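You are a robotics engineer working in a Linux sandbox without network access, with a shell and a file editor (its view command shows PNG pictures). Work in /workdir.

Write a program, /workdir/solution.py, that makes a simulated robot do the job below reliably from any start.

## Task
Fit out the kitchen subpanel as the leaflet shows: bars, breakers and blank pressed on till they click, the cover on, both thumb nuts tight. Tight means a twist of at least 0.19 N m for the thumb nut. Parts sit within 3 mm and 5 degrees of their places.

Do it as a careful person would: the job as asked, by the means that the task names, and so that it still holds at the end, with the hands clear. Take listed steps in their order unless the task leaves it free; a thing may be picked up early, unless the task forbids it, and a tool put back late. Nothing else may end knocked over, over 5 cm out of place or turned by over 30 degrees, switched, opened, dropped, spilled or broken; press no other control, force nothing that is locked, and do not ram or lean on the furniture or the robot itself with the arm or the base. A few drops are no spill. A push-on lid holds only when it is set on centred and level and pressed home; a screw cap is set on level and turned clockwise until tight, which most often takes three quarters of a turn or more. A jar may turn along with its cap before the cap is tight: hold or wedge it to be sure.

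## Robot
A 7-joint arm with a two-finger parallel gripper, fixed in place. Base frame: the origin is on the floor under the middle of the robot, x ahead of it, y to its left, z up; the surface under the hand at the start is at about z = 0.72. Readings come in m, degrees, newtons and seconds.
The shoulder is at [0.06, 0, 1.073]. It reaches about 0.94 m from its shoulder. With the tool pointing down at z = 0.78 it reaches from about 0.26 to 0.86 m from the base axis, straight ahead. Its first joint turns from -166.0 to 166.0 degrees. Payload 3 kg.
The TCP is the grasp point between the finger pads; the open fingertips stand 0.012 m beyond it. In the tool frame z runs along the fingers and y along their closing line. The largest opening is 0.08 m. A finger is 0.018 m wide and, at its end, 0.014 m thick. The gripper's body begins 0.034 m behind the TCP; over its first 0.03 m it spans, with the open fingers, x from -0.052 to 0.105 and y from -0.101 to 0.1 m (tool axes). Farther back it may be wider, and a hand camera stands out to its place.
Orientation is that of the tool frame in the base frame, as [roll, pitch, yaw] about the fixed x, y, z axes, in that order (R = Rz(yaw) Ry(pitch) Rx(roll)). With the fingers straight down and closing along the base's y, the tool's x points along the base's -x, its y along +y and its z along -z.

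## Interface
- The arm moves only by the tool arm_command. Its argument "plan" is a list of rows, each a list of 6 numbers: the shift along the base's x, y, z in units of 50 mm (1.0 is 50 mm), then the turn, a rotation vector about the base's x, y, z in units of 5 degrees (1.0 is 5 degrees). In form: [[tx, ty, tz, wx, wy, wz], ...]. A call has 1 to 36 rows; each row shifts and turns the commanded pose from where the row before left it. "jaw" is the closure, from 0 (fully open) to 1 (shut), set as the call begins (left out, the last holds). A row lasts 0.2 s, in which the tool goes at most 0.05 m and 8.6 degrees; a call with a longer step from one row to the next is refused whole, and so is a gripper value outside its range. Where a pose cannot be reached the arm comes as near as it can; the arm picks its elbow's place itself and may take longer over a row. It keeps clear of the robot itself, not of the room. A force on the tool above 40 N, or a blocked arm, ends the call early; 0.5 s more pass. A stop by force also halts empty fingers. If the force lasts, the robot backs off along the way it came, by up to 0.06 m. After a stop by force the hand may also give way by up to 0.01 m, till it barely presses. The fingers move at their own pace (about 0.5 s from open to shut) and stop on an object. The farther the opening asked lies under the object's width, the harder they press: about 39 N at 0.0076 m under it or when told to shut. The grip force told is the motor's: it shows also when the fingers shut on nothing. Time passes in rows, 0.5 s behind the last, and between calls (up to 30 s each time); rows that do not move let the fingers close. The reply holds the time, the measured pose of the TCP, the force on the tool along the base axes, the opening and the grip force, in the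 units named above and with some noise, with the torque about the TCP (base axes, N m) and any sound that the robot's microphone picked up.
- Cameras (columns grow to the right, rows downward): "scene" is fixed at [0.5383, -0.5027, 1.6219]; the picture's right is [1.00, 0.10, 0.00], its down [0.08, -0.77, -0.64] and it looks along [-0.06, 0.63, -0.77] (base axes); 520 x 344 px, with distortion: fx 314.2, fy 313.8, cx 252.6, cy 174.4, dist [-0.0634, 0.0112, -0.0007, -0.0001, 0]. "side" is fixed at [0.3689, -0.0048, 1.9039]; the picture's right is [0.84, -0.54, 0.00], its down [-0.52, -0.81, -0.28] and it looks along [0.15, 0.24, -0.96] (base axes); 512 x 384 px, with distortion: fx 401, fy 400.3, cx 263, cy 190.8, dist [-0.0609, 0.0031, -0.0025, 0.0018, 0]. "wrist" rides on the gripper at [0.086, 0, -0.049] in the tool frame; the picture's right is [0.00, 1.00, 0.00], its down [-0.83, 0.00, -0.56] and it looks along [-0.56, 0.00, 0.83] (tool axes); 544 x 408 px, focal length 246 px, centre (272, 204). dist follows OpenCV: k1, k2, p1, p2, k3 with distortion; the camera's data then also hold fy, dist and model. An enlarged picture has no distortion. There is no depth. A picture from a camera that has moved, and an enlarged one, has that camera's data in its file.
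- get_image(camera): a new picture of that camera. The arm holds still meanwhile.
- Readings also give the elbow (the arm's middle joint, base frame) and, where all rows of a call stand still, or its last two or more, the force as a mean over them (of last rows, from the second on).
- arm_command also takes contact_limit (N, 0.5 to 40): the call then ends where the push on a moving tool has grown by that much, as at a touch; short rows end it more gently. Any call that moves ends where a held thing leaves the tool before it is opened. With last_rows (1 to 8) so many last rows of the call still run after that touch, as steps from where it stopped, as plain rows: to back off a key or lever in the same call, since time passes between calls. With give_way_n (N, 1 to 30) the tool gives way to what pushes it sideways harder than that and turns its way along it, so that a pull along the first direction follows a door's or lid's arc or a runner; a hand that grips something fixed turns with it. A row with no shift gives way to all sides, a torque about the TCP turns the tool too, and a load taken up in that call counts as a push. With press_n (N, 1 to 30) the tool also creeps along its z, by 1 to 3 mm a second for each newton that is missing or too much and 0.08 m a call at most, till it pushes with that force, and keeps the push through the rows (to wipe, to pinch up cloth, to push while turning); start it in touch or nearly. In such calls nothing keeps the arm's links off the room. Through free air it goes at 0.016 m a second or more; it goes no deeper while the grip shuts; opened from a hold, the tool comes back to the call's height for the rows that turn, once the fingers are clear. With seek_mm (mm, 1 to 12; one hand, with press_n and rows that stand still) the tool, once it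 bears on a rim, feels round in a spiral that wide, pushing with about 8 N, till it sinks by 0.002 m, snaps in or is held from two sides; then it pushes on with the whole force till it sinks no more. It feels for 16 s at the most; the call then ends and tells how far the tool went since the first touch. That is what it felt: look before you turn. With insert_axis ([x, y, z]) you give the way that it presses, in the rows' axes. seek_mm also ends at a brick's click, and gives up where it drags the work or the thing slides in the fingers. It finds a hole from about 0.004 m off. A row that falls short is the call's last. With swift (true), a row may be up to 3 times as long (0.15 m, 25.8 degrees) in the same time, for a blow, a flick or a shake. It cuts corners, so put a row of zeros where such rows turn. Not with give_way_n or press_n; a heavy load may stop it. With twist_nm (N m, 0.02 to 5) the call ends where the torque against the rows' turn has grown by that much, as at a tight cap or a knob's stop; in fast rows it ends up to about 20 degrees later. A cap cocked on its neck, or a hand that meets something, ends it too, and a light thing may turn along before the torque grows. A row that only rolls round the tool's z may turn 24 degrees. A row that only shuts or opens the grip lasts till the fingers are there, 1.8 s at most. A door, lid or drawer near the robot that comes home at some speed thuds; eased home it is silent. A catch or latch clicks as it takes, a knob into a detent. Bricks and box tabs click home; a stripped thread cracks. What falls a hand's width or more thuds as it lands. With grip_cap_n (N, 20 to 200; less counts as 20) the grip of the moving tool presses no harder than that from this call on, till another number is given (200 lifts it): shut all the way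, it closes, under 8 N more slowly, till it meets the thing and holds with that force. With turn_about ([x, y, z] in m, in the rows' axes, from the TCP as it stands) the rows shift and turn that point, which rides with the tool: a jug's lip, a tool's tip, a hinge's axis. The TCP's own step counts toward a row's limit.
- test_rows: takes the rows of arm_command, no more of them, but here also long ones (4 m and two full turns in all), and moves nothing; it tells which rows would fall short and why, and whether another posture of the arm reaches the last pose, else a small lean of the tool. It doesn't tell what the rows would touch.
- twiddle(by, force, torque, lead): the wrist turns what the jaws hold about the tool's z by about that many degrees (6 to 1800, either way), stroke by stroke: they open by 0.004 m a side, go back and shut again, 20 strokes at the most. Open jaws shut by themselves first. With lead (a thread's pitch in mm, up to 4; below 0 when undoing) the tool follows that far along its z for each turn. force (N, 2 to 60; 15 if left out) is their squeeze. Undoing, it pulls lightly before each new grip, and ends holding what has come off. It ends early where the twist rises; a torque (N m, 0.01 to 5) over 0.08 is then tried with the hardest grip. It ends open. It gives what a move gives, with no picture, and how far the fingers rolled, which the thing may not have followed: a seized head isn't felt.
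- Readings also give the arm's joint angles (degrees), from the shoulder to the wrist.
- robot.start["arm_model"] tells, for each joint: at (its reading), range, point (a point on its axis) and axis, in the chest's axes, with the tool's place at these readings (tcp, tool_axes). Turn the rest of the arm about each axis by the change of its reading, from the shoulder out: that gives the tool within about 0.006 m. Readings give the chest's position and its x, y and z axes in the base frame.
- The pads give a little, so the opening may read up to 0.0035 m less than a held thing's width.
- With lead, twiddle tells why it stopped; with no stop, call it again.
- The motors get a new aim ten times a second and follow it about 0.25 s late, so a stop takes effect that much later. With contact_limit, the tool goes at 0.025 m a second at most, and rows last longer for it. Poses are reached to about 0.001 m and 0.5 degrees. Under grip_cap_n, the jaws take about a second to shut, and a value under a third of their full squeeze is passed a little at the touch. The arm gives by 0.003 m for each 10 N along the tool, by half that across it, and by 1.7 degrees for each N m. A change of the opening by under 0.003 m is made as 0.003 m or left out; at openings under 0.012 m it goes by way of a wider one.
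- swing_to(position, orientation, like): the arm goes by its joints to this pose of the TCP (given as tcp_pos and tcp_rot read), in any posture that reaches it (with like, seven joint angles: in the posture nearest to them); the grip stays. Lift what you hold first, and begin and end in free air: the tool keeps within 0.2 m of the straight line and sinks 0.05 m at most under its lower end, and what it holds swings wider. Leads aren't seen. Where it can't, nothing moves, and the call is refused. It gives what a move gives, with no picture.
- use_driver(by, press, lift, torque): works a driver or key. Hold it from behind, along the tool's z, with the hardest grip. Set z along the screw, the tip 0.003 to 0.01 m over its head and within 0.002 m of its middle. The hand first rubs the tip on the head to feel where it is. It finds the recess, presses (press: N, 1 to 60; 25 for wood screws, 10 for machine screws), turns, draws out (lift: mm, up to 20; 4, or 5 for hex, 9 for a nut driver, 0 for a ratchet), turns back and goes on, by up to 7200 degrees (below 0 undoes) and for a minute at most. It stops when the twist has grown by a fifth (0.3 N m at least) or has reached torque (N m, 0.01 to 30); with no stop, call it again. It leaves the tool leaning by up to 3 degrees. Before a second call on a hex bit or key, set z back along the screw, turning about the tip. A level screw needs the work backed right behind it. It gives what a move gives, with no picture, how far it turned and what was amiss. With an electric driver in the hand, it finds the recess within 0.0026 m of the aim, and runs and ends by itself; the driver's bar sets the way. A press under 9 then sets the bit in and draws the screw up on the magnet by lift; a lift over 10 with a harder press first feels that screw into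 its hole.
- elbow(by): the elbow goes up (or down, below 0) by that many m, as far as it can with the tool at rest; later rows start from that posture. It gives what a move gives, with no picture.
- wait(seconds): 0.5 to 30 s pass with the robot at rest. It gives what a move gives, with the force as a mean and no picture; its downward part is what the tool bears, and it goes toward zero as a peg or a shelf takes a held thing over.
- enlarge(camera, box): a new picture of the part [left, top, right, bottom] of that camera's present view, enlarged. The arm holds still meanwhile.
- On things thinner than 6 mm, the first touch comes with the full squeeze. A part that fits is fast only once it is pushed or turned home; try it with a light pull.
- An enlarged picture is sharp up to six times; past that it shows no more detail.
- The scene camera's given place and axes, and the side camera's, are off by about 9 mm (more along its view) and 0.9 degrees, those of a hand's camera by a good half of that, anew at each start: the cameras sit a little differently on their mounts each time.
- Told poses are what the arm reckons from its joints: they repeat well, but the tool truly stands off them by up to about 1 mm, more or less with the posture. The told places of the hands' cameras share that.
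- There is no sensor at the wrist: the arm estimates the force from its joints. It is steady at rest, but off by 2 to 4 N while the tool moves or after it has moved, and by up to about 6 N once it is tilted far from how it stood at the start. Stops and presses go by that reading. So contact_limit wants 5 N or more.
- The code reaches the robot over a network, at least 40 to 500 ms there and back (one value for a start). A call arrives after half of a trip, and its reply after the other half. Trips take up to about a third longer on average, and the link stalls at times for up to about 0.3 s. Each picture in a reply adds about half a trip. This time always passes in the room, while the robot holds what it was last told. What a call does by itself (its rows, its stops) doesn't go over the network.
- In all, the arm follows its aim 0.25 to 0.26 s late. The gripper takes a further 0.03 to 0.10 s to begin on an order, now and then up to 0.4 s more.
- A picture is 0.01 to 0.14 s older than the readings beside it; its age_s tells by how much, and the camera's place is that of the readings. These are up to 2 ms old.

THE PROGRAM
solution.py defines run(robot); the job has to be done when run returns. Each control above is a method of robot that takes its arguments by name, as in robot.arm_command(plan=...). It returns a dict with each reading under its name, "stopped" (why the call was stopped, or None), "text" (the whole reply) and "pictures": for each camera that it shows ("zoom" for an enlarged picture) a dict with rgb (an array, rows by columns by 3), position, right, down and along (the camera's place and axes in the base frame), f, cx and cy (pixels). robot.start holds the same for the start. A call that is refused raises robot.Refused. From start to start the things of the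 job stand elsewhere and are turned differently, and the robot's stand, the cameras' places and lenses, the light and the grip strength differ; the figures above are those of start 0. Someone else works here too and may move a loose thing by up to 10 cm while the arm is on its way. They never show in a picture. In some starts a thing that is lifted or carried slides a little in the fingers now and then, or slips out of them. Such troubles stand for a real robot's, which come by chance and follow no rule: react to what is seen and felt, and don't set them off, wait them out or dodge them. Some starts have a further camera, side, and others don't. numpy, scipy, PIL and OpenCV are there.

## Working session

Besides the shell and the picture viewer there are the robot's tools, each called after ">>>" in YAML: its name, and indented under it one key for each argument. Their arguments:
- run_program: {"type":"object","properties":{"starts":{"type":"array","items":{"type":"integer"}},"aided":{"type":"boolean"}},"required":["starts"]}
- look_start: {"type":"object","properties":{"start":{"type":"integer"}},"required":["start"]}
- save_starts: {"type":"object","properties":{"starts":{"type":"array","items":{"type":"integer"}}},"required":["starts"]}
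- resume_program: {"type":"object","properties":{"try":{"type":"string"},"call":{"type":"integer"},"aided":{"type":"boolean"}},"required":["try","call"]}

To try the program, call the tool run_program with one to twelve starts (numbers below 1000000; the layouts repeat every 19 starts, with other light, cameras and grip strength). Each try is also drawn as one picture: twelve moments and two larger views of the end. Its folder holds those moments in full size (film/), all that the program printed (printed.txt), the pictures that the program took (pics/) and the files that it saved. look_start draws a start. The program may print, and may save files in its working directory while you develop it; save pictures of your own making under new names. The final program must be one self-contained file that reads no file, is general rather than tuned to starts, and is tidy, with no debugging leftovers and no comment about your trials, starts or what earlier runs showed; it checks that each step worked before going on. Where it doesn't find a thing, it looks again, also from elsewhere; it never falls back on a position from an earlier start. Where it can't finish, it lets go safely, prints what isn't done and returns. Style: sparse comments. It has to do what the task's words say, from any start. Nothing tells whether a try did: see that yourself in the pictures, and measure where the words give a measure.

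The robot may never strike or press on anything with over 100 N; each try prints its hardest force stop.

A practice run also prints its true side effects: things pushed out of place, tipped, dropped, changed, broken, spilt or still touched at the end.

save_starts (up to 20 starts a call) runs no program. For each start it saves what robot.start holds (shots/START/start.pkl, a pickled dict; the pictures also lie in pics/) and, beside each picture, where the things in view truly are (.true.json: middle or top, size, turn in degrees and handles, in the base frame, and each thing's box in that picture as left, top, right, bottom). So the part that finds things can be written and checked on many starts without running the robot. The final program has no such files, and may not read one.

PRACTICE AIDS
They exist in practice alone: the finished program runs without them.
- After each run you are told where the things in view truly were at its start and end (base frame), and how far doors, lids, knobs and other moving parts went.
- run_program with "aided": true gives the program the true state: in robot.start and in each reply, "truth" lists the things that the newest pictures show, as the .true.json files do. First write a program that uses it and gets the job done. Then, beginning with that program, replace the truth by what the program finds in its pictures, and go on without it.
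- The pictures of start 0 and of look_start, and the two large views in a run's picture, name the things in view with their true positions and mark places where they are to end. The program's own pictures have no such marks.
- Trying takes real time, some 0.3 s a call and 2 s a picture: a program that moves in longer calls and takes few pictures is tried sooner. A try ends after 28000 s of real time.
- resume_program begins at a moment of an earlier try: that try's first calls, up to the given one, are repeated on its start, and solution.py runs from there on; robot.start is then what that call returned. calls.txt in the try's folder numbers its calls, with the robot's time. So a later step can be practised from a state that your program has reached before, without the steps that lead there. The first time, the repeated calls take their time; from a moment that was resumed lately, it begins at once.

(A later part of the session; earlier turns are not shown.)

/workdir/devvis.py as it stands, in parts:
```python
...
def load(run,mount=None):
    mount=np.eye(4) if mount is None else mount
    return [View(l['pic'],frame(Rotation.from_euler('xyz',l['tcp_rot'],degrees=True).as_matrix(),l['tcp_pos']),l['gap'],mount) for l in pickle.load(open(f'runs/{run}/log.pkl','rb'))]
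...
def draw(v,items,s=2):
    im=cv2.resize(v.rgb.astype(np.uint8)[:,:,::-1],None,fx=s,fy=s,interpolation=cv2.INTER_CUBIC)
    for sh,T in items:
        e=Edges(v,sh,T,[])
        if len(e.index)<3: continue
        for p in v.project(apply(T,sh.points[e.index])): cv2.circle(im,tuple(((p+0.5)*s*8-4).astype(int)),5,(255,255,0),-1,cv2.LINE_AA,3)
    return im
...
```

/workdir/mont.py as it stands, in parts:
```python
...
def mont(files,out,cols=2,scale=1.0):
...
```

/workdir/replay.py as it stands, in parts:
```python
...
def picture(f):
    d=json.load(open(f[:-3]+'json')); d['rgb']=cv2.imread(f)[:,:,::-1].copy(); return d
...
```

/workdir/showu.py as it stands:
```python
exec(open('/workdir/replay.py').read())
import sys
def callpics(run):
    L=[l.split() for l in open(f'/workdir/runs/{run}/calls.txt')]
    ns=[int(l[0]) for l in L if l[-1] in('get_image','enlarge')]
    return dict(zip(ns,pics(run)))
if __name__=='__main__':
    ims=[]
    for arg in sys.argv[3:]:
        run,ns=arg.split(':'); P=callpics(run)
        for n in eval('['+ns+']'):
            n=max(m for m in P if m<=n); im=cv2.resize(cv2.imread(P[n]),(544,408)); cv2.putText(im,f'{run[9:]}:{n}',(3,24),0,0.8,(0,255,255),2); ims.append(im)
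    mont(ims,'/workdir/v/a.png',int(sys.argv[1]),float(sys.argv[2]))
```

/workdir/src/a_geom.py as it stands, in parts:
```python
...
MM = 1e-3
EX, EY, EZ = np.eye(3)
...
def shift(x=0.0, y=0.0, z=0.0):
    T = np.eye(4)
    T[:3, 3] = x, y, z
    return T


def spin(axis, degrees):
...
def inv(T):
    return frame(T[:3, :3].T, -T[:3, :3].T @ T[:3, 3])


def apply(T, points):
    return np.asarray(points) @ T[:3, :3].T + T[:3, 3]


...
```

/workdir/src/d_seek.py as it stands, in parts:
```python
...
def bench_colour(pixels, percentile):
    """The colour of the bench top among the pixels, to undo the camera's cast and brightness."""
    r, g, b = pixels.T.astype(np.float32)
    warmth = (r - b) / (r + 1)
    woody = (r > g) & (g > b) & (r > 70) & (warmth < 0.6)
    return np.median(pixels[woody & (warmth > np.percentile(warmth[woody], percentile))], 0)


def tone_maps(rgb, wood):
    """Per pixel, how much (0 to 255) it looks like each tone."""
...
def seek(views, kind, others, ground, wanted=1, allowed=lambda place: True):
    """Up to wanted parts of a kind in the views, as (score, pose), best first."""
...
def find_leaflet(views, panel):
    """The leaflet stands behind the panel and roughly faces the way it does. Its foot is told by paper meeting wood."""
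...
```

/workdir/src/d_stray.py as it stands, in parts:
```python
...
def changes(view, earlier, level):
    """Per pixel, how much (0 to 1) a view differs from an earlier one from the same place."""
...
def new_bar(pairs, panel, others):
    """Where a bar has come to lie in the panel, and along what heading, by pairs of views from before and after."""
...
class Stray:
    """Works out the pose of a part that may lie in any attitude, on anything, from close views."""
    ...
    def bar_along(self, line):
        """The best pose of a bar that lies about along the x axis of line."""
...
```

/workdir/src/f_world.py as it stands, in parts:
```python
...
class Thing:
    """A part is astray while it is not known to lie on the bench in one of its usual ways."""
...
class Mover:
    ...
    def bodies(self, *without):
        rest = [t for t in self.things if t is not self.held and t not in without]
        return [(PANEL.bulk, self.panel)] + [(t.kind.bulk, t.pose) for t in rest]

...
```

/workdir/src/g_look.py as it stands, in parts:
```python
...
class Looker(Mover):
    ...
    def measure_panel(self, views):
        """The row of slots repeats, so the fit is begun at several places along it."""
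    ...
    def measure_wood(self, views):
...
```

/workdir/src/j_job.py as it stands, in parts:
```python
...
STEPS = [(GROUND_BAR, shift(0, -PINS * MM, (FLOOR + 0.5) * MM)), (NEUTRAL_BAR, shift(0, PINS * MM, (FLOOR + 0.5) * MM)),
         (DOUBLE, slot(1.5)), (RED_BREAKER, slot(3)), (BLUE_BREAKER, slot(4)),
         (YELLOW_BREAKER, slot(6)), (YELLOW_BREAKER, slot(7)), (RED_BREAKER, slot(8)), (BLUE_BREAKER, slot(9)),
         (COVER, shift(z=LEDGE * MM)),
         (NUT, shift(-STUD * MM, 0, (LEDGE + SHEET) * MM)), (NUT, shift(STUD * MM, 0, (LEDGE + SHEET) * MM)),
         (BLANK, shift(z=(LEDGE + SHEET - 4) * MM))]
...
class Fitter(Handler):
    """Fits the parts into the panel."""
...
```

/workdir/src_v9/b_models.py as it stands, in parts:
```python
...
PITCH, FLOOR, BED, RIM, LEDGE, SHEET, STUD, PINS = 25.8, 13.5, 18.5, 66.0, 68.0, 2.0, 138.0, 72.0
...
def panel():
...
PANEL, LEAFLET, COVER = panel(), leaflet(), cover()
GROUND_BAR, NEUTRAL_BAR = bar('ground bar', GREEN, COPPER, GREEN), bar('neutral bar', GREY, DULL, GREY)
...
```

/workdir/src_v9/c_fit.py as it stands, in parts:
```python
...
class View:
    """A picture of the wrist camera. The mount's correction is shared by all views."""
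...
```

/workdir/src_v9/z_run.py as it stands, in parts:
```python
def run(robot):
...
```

View /workdir/v/a.png

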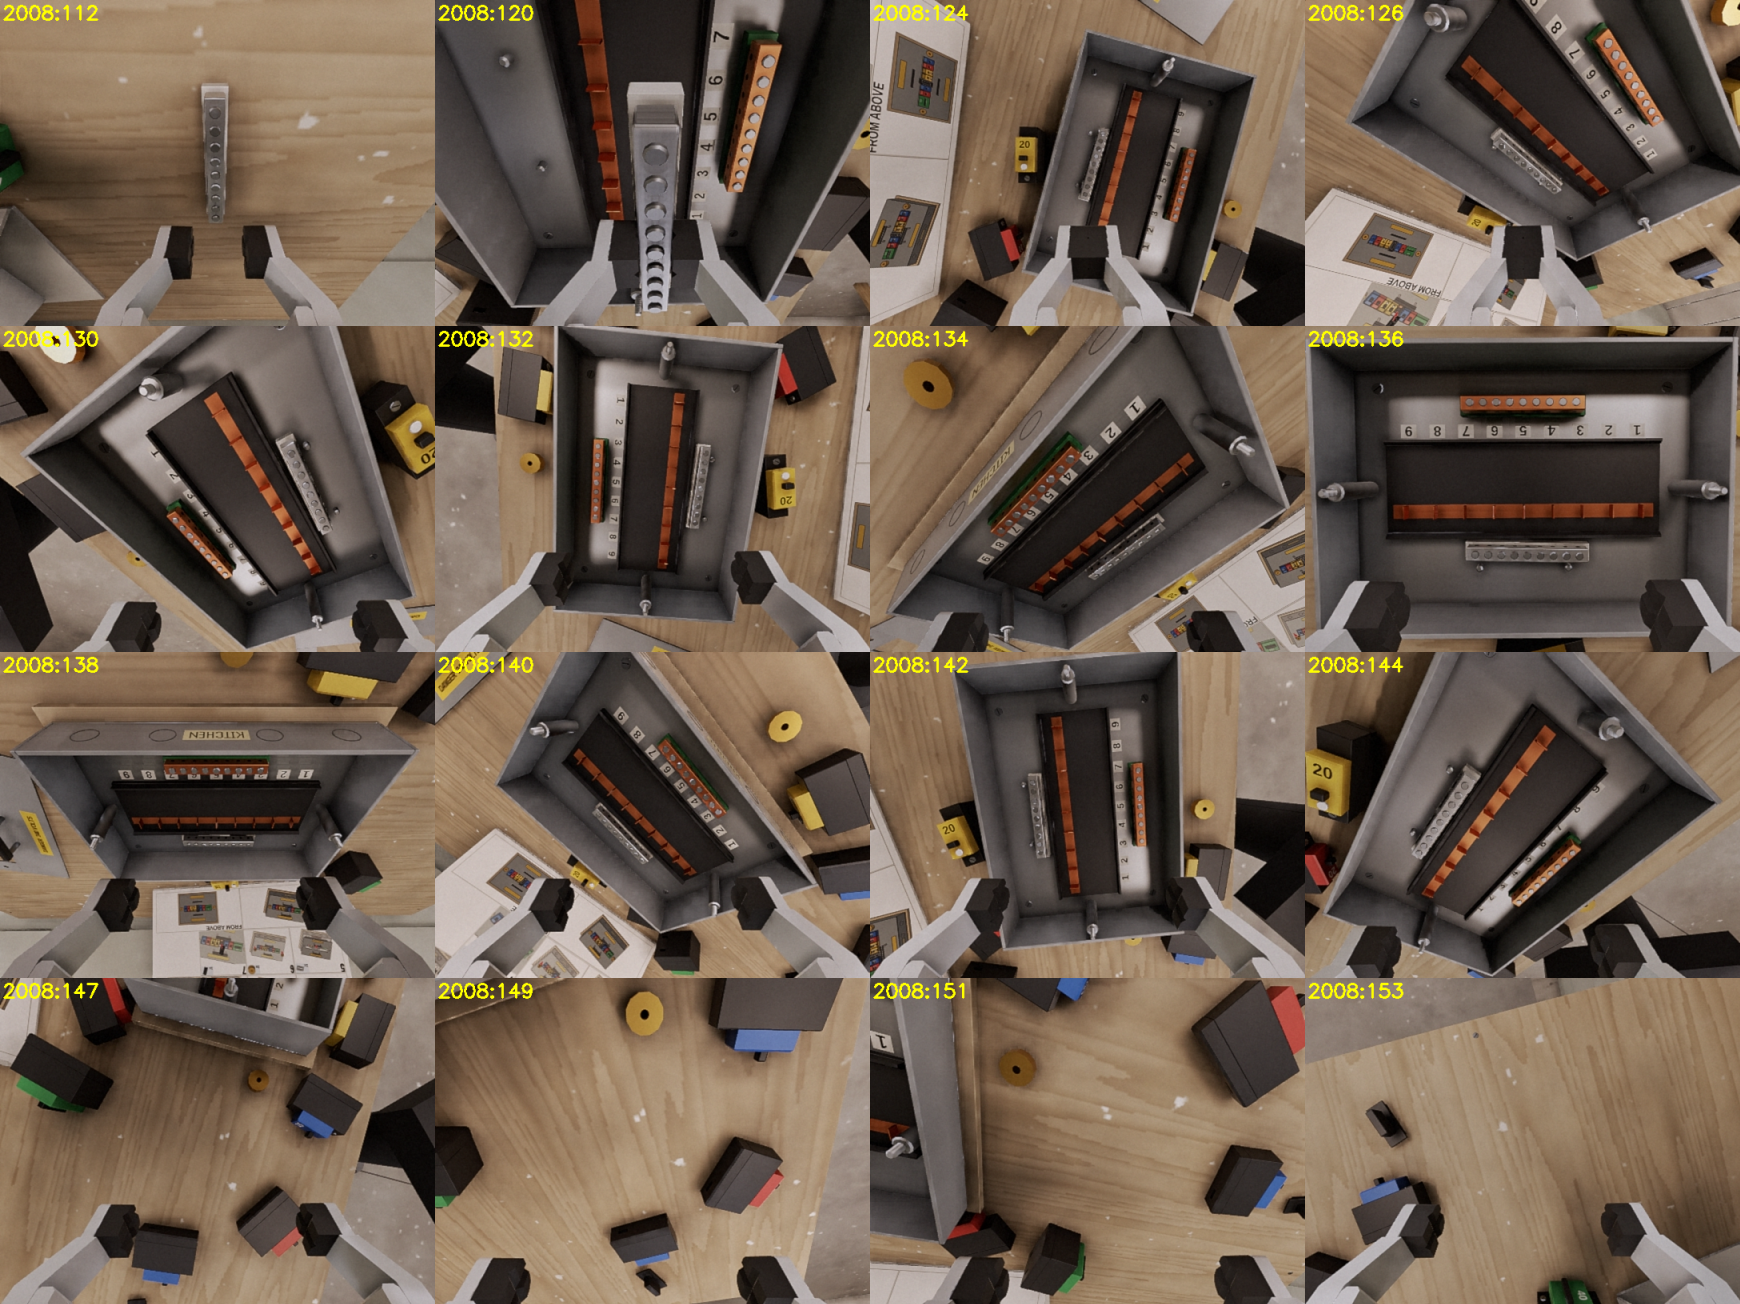

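```bash
cd /workdir; cat devvis.py | head -40; sed -n 1,40p runs/042_start2008/calls.txt | awk '{print $1,$4}' | paste -sd' ' | fold -w 200; ls runs/042_start2008/pics | head; cat runs/042_start2008/pics/000_wrist.json; cat src/b_models.py
```

```text
for f in sorted(__import__('glob').glob('/workdir/'+__import__('os').environ.get('SRC','src')+'/[a-y]_*.py')): exec(compile(open(f).read(),f,'exec'))
import pickle,glob,json,time
from mont import mont
def load(run,mount=None):
    mount=np.eye(4) if mount is None else mount
    return [View(l['pic'],frame(Rotation.from_euler('xyz',l['tcp_rot'],degrees=True).as_matrix(),l['tcp_pos']),l['gap'],mount) for l in pickle.load(open(f'runs/{run}/log.pkl','rb'))]
def startview(s):
    d=pickle.load(open(f'shots/{s}/start.pkl','rb')); return View(d['pictures']['wrist'],frame(Rotation.from_euler('xyz',d['tcp_rot'],degrees=True).as_matrix(),d['tcp_pos']),0.08,np.eye(4))
PAL=np.array([[90,70,40],[0,0,0],[255,0,0],[0,80,255],[0,220,0],[255,255,0],[255,120,0],[255,0,255],[255,255,255],[140,140,140]],np.uint8)
def tonepic(v):
    m=v.maps[...,:10]/255*[.8,1,1,1,1,1.02,1,1,1.05,.9]; o=PAL[m.argmax(2)]; o[m.max(2)<0.4]=(0,160,160); return o[:,:,::-1].copy()
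def draw(v,items,s=2):
    im=cv2.resize(v.rgb.astype(np.uint8)[:,:,::-1],None,fx=s,fy=s,interpolation=cv2.INTER_CUBIC)
    for sh,T in items:
        e=Edges(v,sh,T,[])
        if len(e.index)<3: continue
        for p in v.project(apply(T,sh.points[e.index])): cv2.circle(im,tuple(((p+0.5)*s*8-4).astype(int)),5,(255,255,0),-1,cv2.LINE_AA,3)
    return im
def tw(T): return (untwist(T)*[1e3,1e3,1e3,57.3,57.3,57.3]).round(2)
np.set_printoptions(suppress=True,linewidth=160,precision=4)
def mkview(d,mount):
    v=View.__new__(View); v.rgb=d['rgb']; v.smooth=cv2.GaussianBlur(np.sqrt(v.rgb+np.float32(8))*2048,(0,0),0.8).astype(np.uint16)
    v.f,v.middle,v.told,v.tool,v.gap=d['f'],d['middle'],d['told'],d['tool'],d['gap']; v.mount=mount; v.size=np.array(v.rgb.shape[1::-1]); v.maps=None; return v
def survey(path):
    d=pickle.load(open(path,'rb')); V=[mkview(x,d['mount']) for x in d['views']]
    for v in V: v.maps=tone_maps(v.rgb,d['wood'])
    return V,d
def bgr(v): return v.rgb.astype(np.uint8)[:,:,::-1].copy()
class Fake:
    class Refused(Exception): pass
    def __init__(s,n):
        s.start=pickle.load(open(f'/workdir/shots/{n%19}/start.pkl','rb')); s.L=Linkage(s.start); s.q=np.array(s.start['joint angles']); s.T=s.L.forward(s.q)[0][0]; s.gap=0.08; s.n=0
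    def reply(s):
        s.n+=1
        return {'stopped':None,'text':'','t':0,'tcp_pos':s.T[:3,3].tolist(),'tcp_rot':Rotation.from_matrix(s.T[:3,:3]).as_euler('xyz',degrees=True).tolist(),'joint angles':s.q.tolist(),'finger_gap':s.gap,'wrist_force':[0,0,0],'wrist_torque':[0,0,0],'grip_force':0}
    def swing_to(s,position,orientation,like):
        s.T=frame(Rotation.from_euler('xyz',orientation,degrees=True).as_matrix(),position); s.q=np.array(like); return s.reply()
    def arm_command(s,plan,jaw=None,**k):
        for r in plan:
            r=np.array(r); s.T=frame(Rotation.from_rotvec(r[3:]*5,degrees=True).as_matrix()@s.T[:3,:3],s.T[:3,3]+r[:3]*0.05)
1 swing_to 2 get_image 3 swing_to 4 get_image 5 swing_to 6 get_image 7 swing_to 8 get_image 9 swing_to 10 get_image 11 swing_to 12 get_image 13 swing_to 14 get_image 15 swing_to 16 swing_to 17 swing_t
o 18 enlarge 19 swing_to 20 get_image 21 swing_to 22 enlarge 23 swing_to 24 enlarge 25 swing_to 26 get_image 27 swing_to 28 get_image 29 swing_to 30 get_image 31 swing_to 32 enlarge 33 swing_to 34 swi
ng_to 35 get_image 36 swing_to 37 get_image 38 swing_to 39 get_image 40 swing_to
000_scene.json
000_scene.png
000_side.json
000_side.png
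000_wrist.json
000_wrist.png
002_wrist.json
002_wrist.png
005_wrist.json
005_wrist.png
{"position": [-0.0401, 0.4331, 1.0923], "right": [0.0009, 1.0, 0.0004], "down": [0.8275, -0.001, 0.5614], "along": [0.5614, -0.0002, -0.8275], "f": 245.7, "cx": 272.0, "cy": 204.0, "age_s": 0.021}

# ---------------------------------------------------------------- the things, in mm

PITCH, FLOOR, BED, RIM, LEDGE, SHEET, STUD, PINS = 25.8, 13.5, 18.5, 66.0, 68.0, 2.0, 138.0, 72.0
BENCH = np.array([[-0.65, -0.22], [0.65, 0.51]])
UPRIGHT = np.eye(4)
STUDS = [Solid(np.vstack([circle(x, 0, z, r) for z, r in ((64, 2.9), (77.2, 2.9), (79.8, 2.1))])) for x in (-STUD, STUD)]
SLOTS = np.arange(-4, 5) * PITCH
STAB_ROW = Shape([box(104, (13.5, 26.5), (BED, 28))])
PRONGS = Shape([box((x - 0.6, x + 0.6), (13.5, 26.5), (BED, 30), None, False) for x in SLOTS]
               + [prism(x, y, (FLOOR, 20.3), 3, sides=8) for x in (-40, 40) for y in (-PINS, PINS)])


class Kind:
    """A sort of part: its shape, the tone to seek it by, the ways it mostly lies and those it may fall into."""

    def __init__(self, name, shape, tone, rests, odd=(), period=360, blur=6.0, bulk=None):
        self.name, self.shape, self.tone, self.period, self.blur = name, shape, tone, period, blur * MM
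        self.bulk = Shape(bulk, step=5) if bulk else shape
        self.rests, self.odd_rests = ([self.grounded(R) for R in group] for group in (rests, odd))

    def lowest(self, T):
        return apply(T, self.shape.corners)[:, 2].min()

    def grounded(self, T, ground=0.0):
        return raised(T, ground - self.lowest(T))


def breaker(name, tone, half):
    nose = taper([(half, 22, 44), (half, 22, 58.5), (half - 1.4, 20.6, 60)], tone)
    toggle = box(half - 7.9, (-7.6, -1.4), (59, 68.4), DARK)
    screws = [circle(x, -30.3, 46.3, 3.2) for x in ([0] if half < 20 else [-PITCH / 2, PITCH / 2])]
    shape = Shape([box(half - 0.1, 37.8, (0.1, 45.4), DARK), nose, toggle], screws, step=1.5, patch=7)
    return Kind(name, shape, tone, [UPRIGHT, spin(EY, 90), spin(EY, -90)], [spin(EX, 90), spin(EX, -90)])


def bar(name, base, metal, tone):
    marks = [circle(x, 0, 0, 3.6)[::-1] for x in (-40, 40)]
    for x in np.arange(-4, 5) * 11:
        hole = circle(x, 14, 5.8, 1.9, 8)[:, [0, 2, 1]]
        marks += [hole[::-1], hole * [1, -1, 1], circle(x, 0, 22, 3.2, 8)]
    shape = Shape([box(54.8, 7.75, (0, 9), base), box(51.7, 5.8, (8, 20.7), metal)], marks, step=1.5, patch=7)
    return Kind(name, shape, tone, [UPRIGHT, spin(EX, 99.6)], [spin(EX, -99.6)], blur=4)


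def cover():
    sheet = [box(155, y, (0, SHEET), GREY, False) for y in ((-110, -23.8), (23.8, 110))]
    sheet += [box(x, 23.8, (0, SHEET), GREY, False) for x in ((-155, -117.3), (117.3, 155))]
    labels = [box(60, (y - 10, y + 10), (1, SHEET + 0.2), YELLOW) for y in (-88, 88)]
    handles = [box(40.8, (y - 4.5, y + 4.5), (23, 35), DARK) for y in (-50, 50)]
    posts = [prism(x, y, (1, 24), 4, outlined=False, sides=6) for x in (-34, 34) for y in (-50, 50)]
    marks = [rectangle(154.8, 109.7, SHEET), rectangle(117.4, 23.6, SHEET)]
    marks += [circle(x, 0, SHEET, 4) for x in (-STUD, STUD)]
    return Kind('cover', Shape(sheet + labels + handles + posts, marks, step=3, patch=16), YELLOW, [UPRIGHT], period=180)


def thumb_nut():
    solids = [prism(0, 0, (4.2, 16), 13.2, BRASS), prism(0, 0, (0, 4.5), 8.1, BRASS)]
    shape = Shape(solids, [circle(0, 0, 16, 3.1), circle(0, 0, 0, 4.4)[::-1]], step=1.2, patch=5)
    return Kind('thumb nut', shape, BRASS, [UPRIGHT], [spin(EX, 90), spin(EX, 180)], period=30)


def blank():
    solids = [box(11.6, 22.7, (0, 4), DARK), box(12, 27.6, (3.3, 6.1), DARK), box(4.6, 16.6, (5.5, 22.6), DARK)]
    odd = [spin(EY, 114), spin(EY, -114), spin(EY, 180)]
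    return Kind('blank', Shape(solids, step=1.2, patch=6), DARK, [UPRIGHT], odd, period=180)


def panel():
    walls = [box(155, y, (FLOOR, RIM), DULL, False) for y in ((-110, -106), (106, 110))]
    walls += [box(x, 110, (FLOOR, RIM), DULL, False) for x in ((-155, -151), (151, 155))]
    floor = [box(167, 122, (0, 9), None, False), box(155, 110, (9, FLOOR), DULL, False)]
    bed = [box(121.2, 43.7, (FLOOR, BED), DARK, False), box(116.3, (13.6, 26.4), (BED - 1, BED + 0.8), COPPER, False)]
    rails = [box(121.2, y, (FLOOR, 22.5), None, False) for y in ((-43.7, -39.5), (39.5, 43.7))]
    labels = [box((x - 7.1, x + 7.1), (-58.1, -43.9), (FLOOR - 1, FLOOR + 0.25), WHITE, False) for x in SLOTS]
    posts = [prism(x, 0, (FLOOR, RIM - 1), 7) for x in (-STUD, STUD)]
    marks = [rectangle(154.9, 109.9, RIM), rectangle(151, 106, RIM), rectangle(116.3, (13.6, 26.4), BED + 0.8)]
    marks += [rectangle((x - 7.1, x + 7.1), (-58.1, -43.9), FLOOR + 0.25) for x in SLOTS]
    solids = walls + floor + bed + rails + labels + posts + STUDS + PRONGS.solids
    bulk = walls + floor + bed + rails + [box((x - 7, x + 7), 7, (0, 80)) for x in (-STUD, STUD)]
    return Kind('panel', Shape(solids, marks, step=3, patch=22), COPPER, [UPRIGHT], blur=45, bulk=bulk)


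def leaflet():
    face = [(x, y, z) for x in (-210, 210) for y, z in ((0, 0), (143, 265), (147, 263), (5, 0))]
    prop = [(x, y, z) for x in (-205, 205) for y, z in ((6, 0), (100, 172), (185, 0))]
    shape = Shape([Solid(face, WHITE), Solid(prop, None, False)], step=8, patch=40)
    return Kind('leaflet', shape, WHITE, [UPRIGHT], blur=60)


PANEL, LEAFLET, COVER = panel(), leaflet(), cover()
GROUND_BAR, NEUTRAL_BAR = bar('ground bar', GREEN, COPPER, GREEN), bar('neutral bar', GREY, DULL, GREY)
DOUBLE = breaker('double breaker', GREEN, 25.3)
RED_BREAKER, BLUE_BREAKER, YELLOW_BREAKER = (
    breaker(name + ' breaker', tone, 12.4) for name, tone in (('red', RED), ('blue', BLUE), ('yellow', YELLOW)))
NUT, BLANK = thumb_nut(), blank()
BARS, BREAKERS = (GROUND_BAR, NEUTRAL_BAR), (DOUBLE, RED_BREAKER, BLUE_BREAKER, YELLOW_BREAKER)
STOCK = {COVER: 1, DOUBLE: 1, RED_BREAKER: 2, BLUE_BREAKER: 2, YELLOW_BREAKER: 2, GROUND_BAR: 1, NUT: 2,
         NEUTRAL_BAR: 1, BLANK: 1}

COVERED = Shape([box(155, y, (-60, SHEET)) for y in ((-110, -24), (24, 110))]
                + [box(x, 110, (-60, SHEET)) for x in ((-155, -14), (14, 155))], step=50)
STAND = Shape([box((-50, 195), 185, (690, 760)), prism(60, 0, (750, 1150), 105, sides=8)], step=50)
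FINGER = Shape([box(9.5, (0, 14.5), (-8, 12)), taper([(10, (4, 16), -8), (11, (8, 27), -24), (11, (0, 27), -40)])])
PALM = Shape([taper([(23, 102, -34), (33, 104, -50), (33, 104, -100)]), box((-54, -25), 17, (-80, -36)),
              Solid([(x, y, z) for x, z in ((97, -41), (113, -65), (92, -81), (25, -85), (25, -55)) for y in (-15, 15)]),
              prism(0, 0, (-170, -100), 48, sides=8), box(35, (0, 96), (-150, -100))], step=50)


def fingers(tool, gap):
    return [(FINGER, tool @ spin(EZ, a) @ shift(y=gap / 2)) for a in (0, 180)]
```

>>> save_starts:
  starts: [2005,2006,2008]

```text
shots/2005: start.pkl, pics/000_scene.true.json, pics/000_wrist.true.json, pics/000_side.true.json
shots/2006: start.pkl, pics/000_scene.true.json, pics/000_wrist.true.json, pics/000_side.true.json
shots/2008: start.pkl, pics/000_scene.true.json, pics/000_wrist.true.json, pics/000_side.true.json
```

```bash
cd /workdir; cat > off.py <<'EOF'
exec(open('/workdir/showu.py').read().split("if __name__")[0])
import os
class Still:
    class Refused(Exception): pass
    def __init__(s,n): s.start=pickle.load(open(f'/workdir/shots/{n}/start.pkl','rb'))
def offline(run,near=None):
    """Fitter with panel, mount and wood rebuilt from the pictures of an untraced run; get(call, gap)."""
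    s=int(run.split('start')[1]); j=Fitter(Still(s)); P=callpics(run); ns=sorted(P)
    def get(n,gap=0.08):
        v=View(picture(P[n]),None,gap,j.arm.mount); v.tool=v.told@inv(j.arm.camera)
        if j.wood is not None: v.maps=tone_maps(v.rgb,j.wood)
        return v
    far=[get(n) for n in ns[:7]]
    j.wood=bench_colour(np.vstack([v.rgb[::3,::3].reshape(-1,3) for v in far]),60)
    far=[get(n) for n in ns[:7]]
    for _,j.panel in seek(far,PANEL,[],0.72,2):
        if apply(inv(j.panel),j.linkage.shoulder)[1]>0: j.panel=j.panel@shift(y=0.04)@spin(EZ,180)
        j.things=[Thing(LEAFLET,find_leaflet(far,j.panel))]
        near=[get(n) for n in ns[7:15]]
        if j.measure_panel(near):
            j.measure_wood(far); j.empty_panel=near; break
    return j,get,ns
EOF
cat > t_2008.py <<'EOF'
exec(open('/workdir/off.py').read())
j,get,ns=offline('042_start2008')
print(j.panel,j.wood)
t=Thing(GROUND_BAR,j.panel@STEPS[0][1]); t.fitted=True; j.things.append(t)
for calls in ([130,132,134,136,138,140,142,144],):
    pairs=list(zip(j.empty_panel,[get(n) for n in calls]))
    others=j.bodies()
    st,line=new_bar(pairs,j.panel,others); print(st,tw(inv(j.panel)@line))
    S=Stray([v for _,v in pairs],NEUTRAL_BAR,others,j.ground)
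    sc,T=S.bar_along(line); print(sc,tw(inv(j.panel)@T))
    ims=[np.dstack([(changes(v,e,j.panel[2,3]+FLOOR*MM)*255).astype(np.uint8)]*3) for e,v in pairs]+[draw(v,[(NEUTRAL_BAR.shape,T)],1) for _,v in pairs]
    mont([cv2.resize(i,(544,408)) for i in ims],'v/a.png',4,0.8)
EOF
python3 t_2008.py
```

```text
[[ 0.708  0.706  0.     0.473]
 [-0.706  0.708 -0.     0.262]
 [-0.    -0.     1.     0.721]
 [ 0.     0.     0.     1.   ]] [150. 124.  96.]
0.4278525347236805 [-3. 66. 20.  0.  0.  0.]
0.6416777146253306 [  7.44  54.7   13.51  -0.33   2.04 178.57]
```

View /workdir/v/a.png

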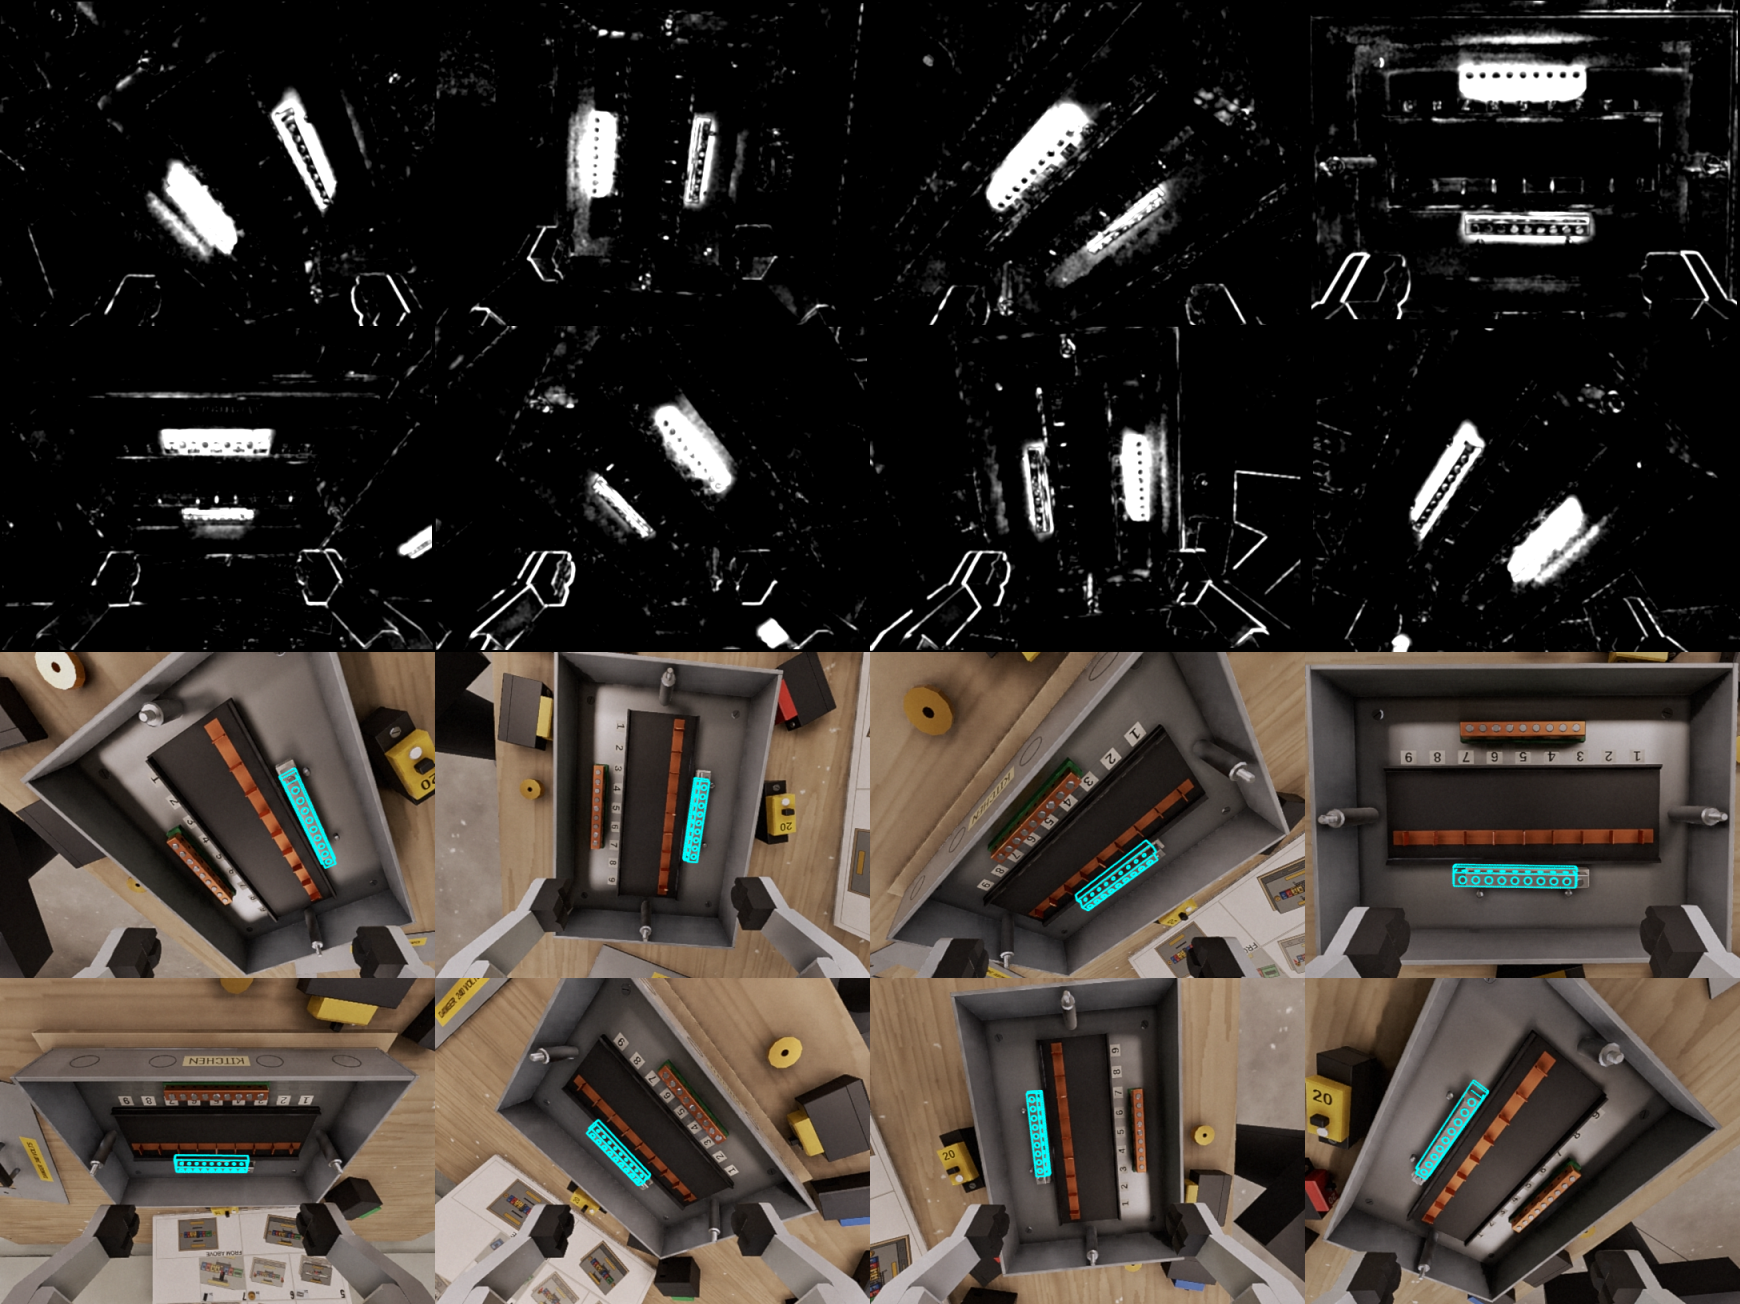

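```bash
cd /workdir; cat t_box2.py; ls runs | grep -v "^04[0-2]" | sed 's/_start.*//' | uniq -c | paste -sd' '
```

```text
exec(open('/workdir/t_box.py').read().split("if __name__")[0])
for a in sys.argv[1:]:
    run,n=a.split(':'); j,t=exworld(run,n); seats=j.ways_in(*[s for s in STEPS if s[0] is t.kind][0]); print(a,t.kind.name,(apply(inv(j.panel),t.centre)*1e3).round(),(inv(j.panel)@t.pose)[:3,:3].round(2).tolist())
    for way in (j.next_move,j.awkward_move,j.way_to_clear,j.way_to_push):
        t0=time.process_time(); m=way(t,seats)
        print('  ',way.__name__,m and (m[1].rank,round(m[1].cost),'w',round(m[1].width*1e3),'tcp',((inv(j.panel)@t.pose@m[1].pose)[:3,3]*1e3).round(),'z',(inv(j.panel)@t.pose@m[1].pose)[:3,2].round(2),m[1].push),round(time.process_time()-t0,1))
        if m: break
      1 002       1 003       1 004       1 005       1 006       4 007       1 008       4 009       8 010       8 011       1 012       1 013       1 014       1 015       1 016       1 017       1 018       1 019       1 020       1 021       1 022       1 023       1 024       1 025       1 026      12 027      12 028       1 029       4 030       4 031      11 032       6 033      10 034       6 035       1 036       6 037       6 038      12 039
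```

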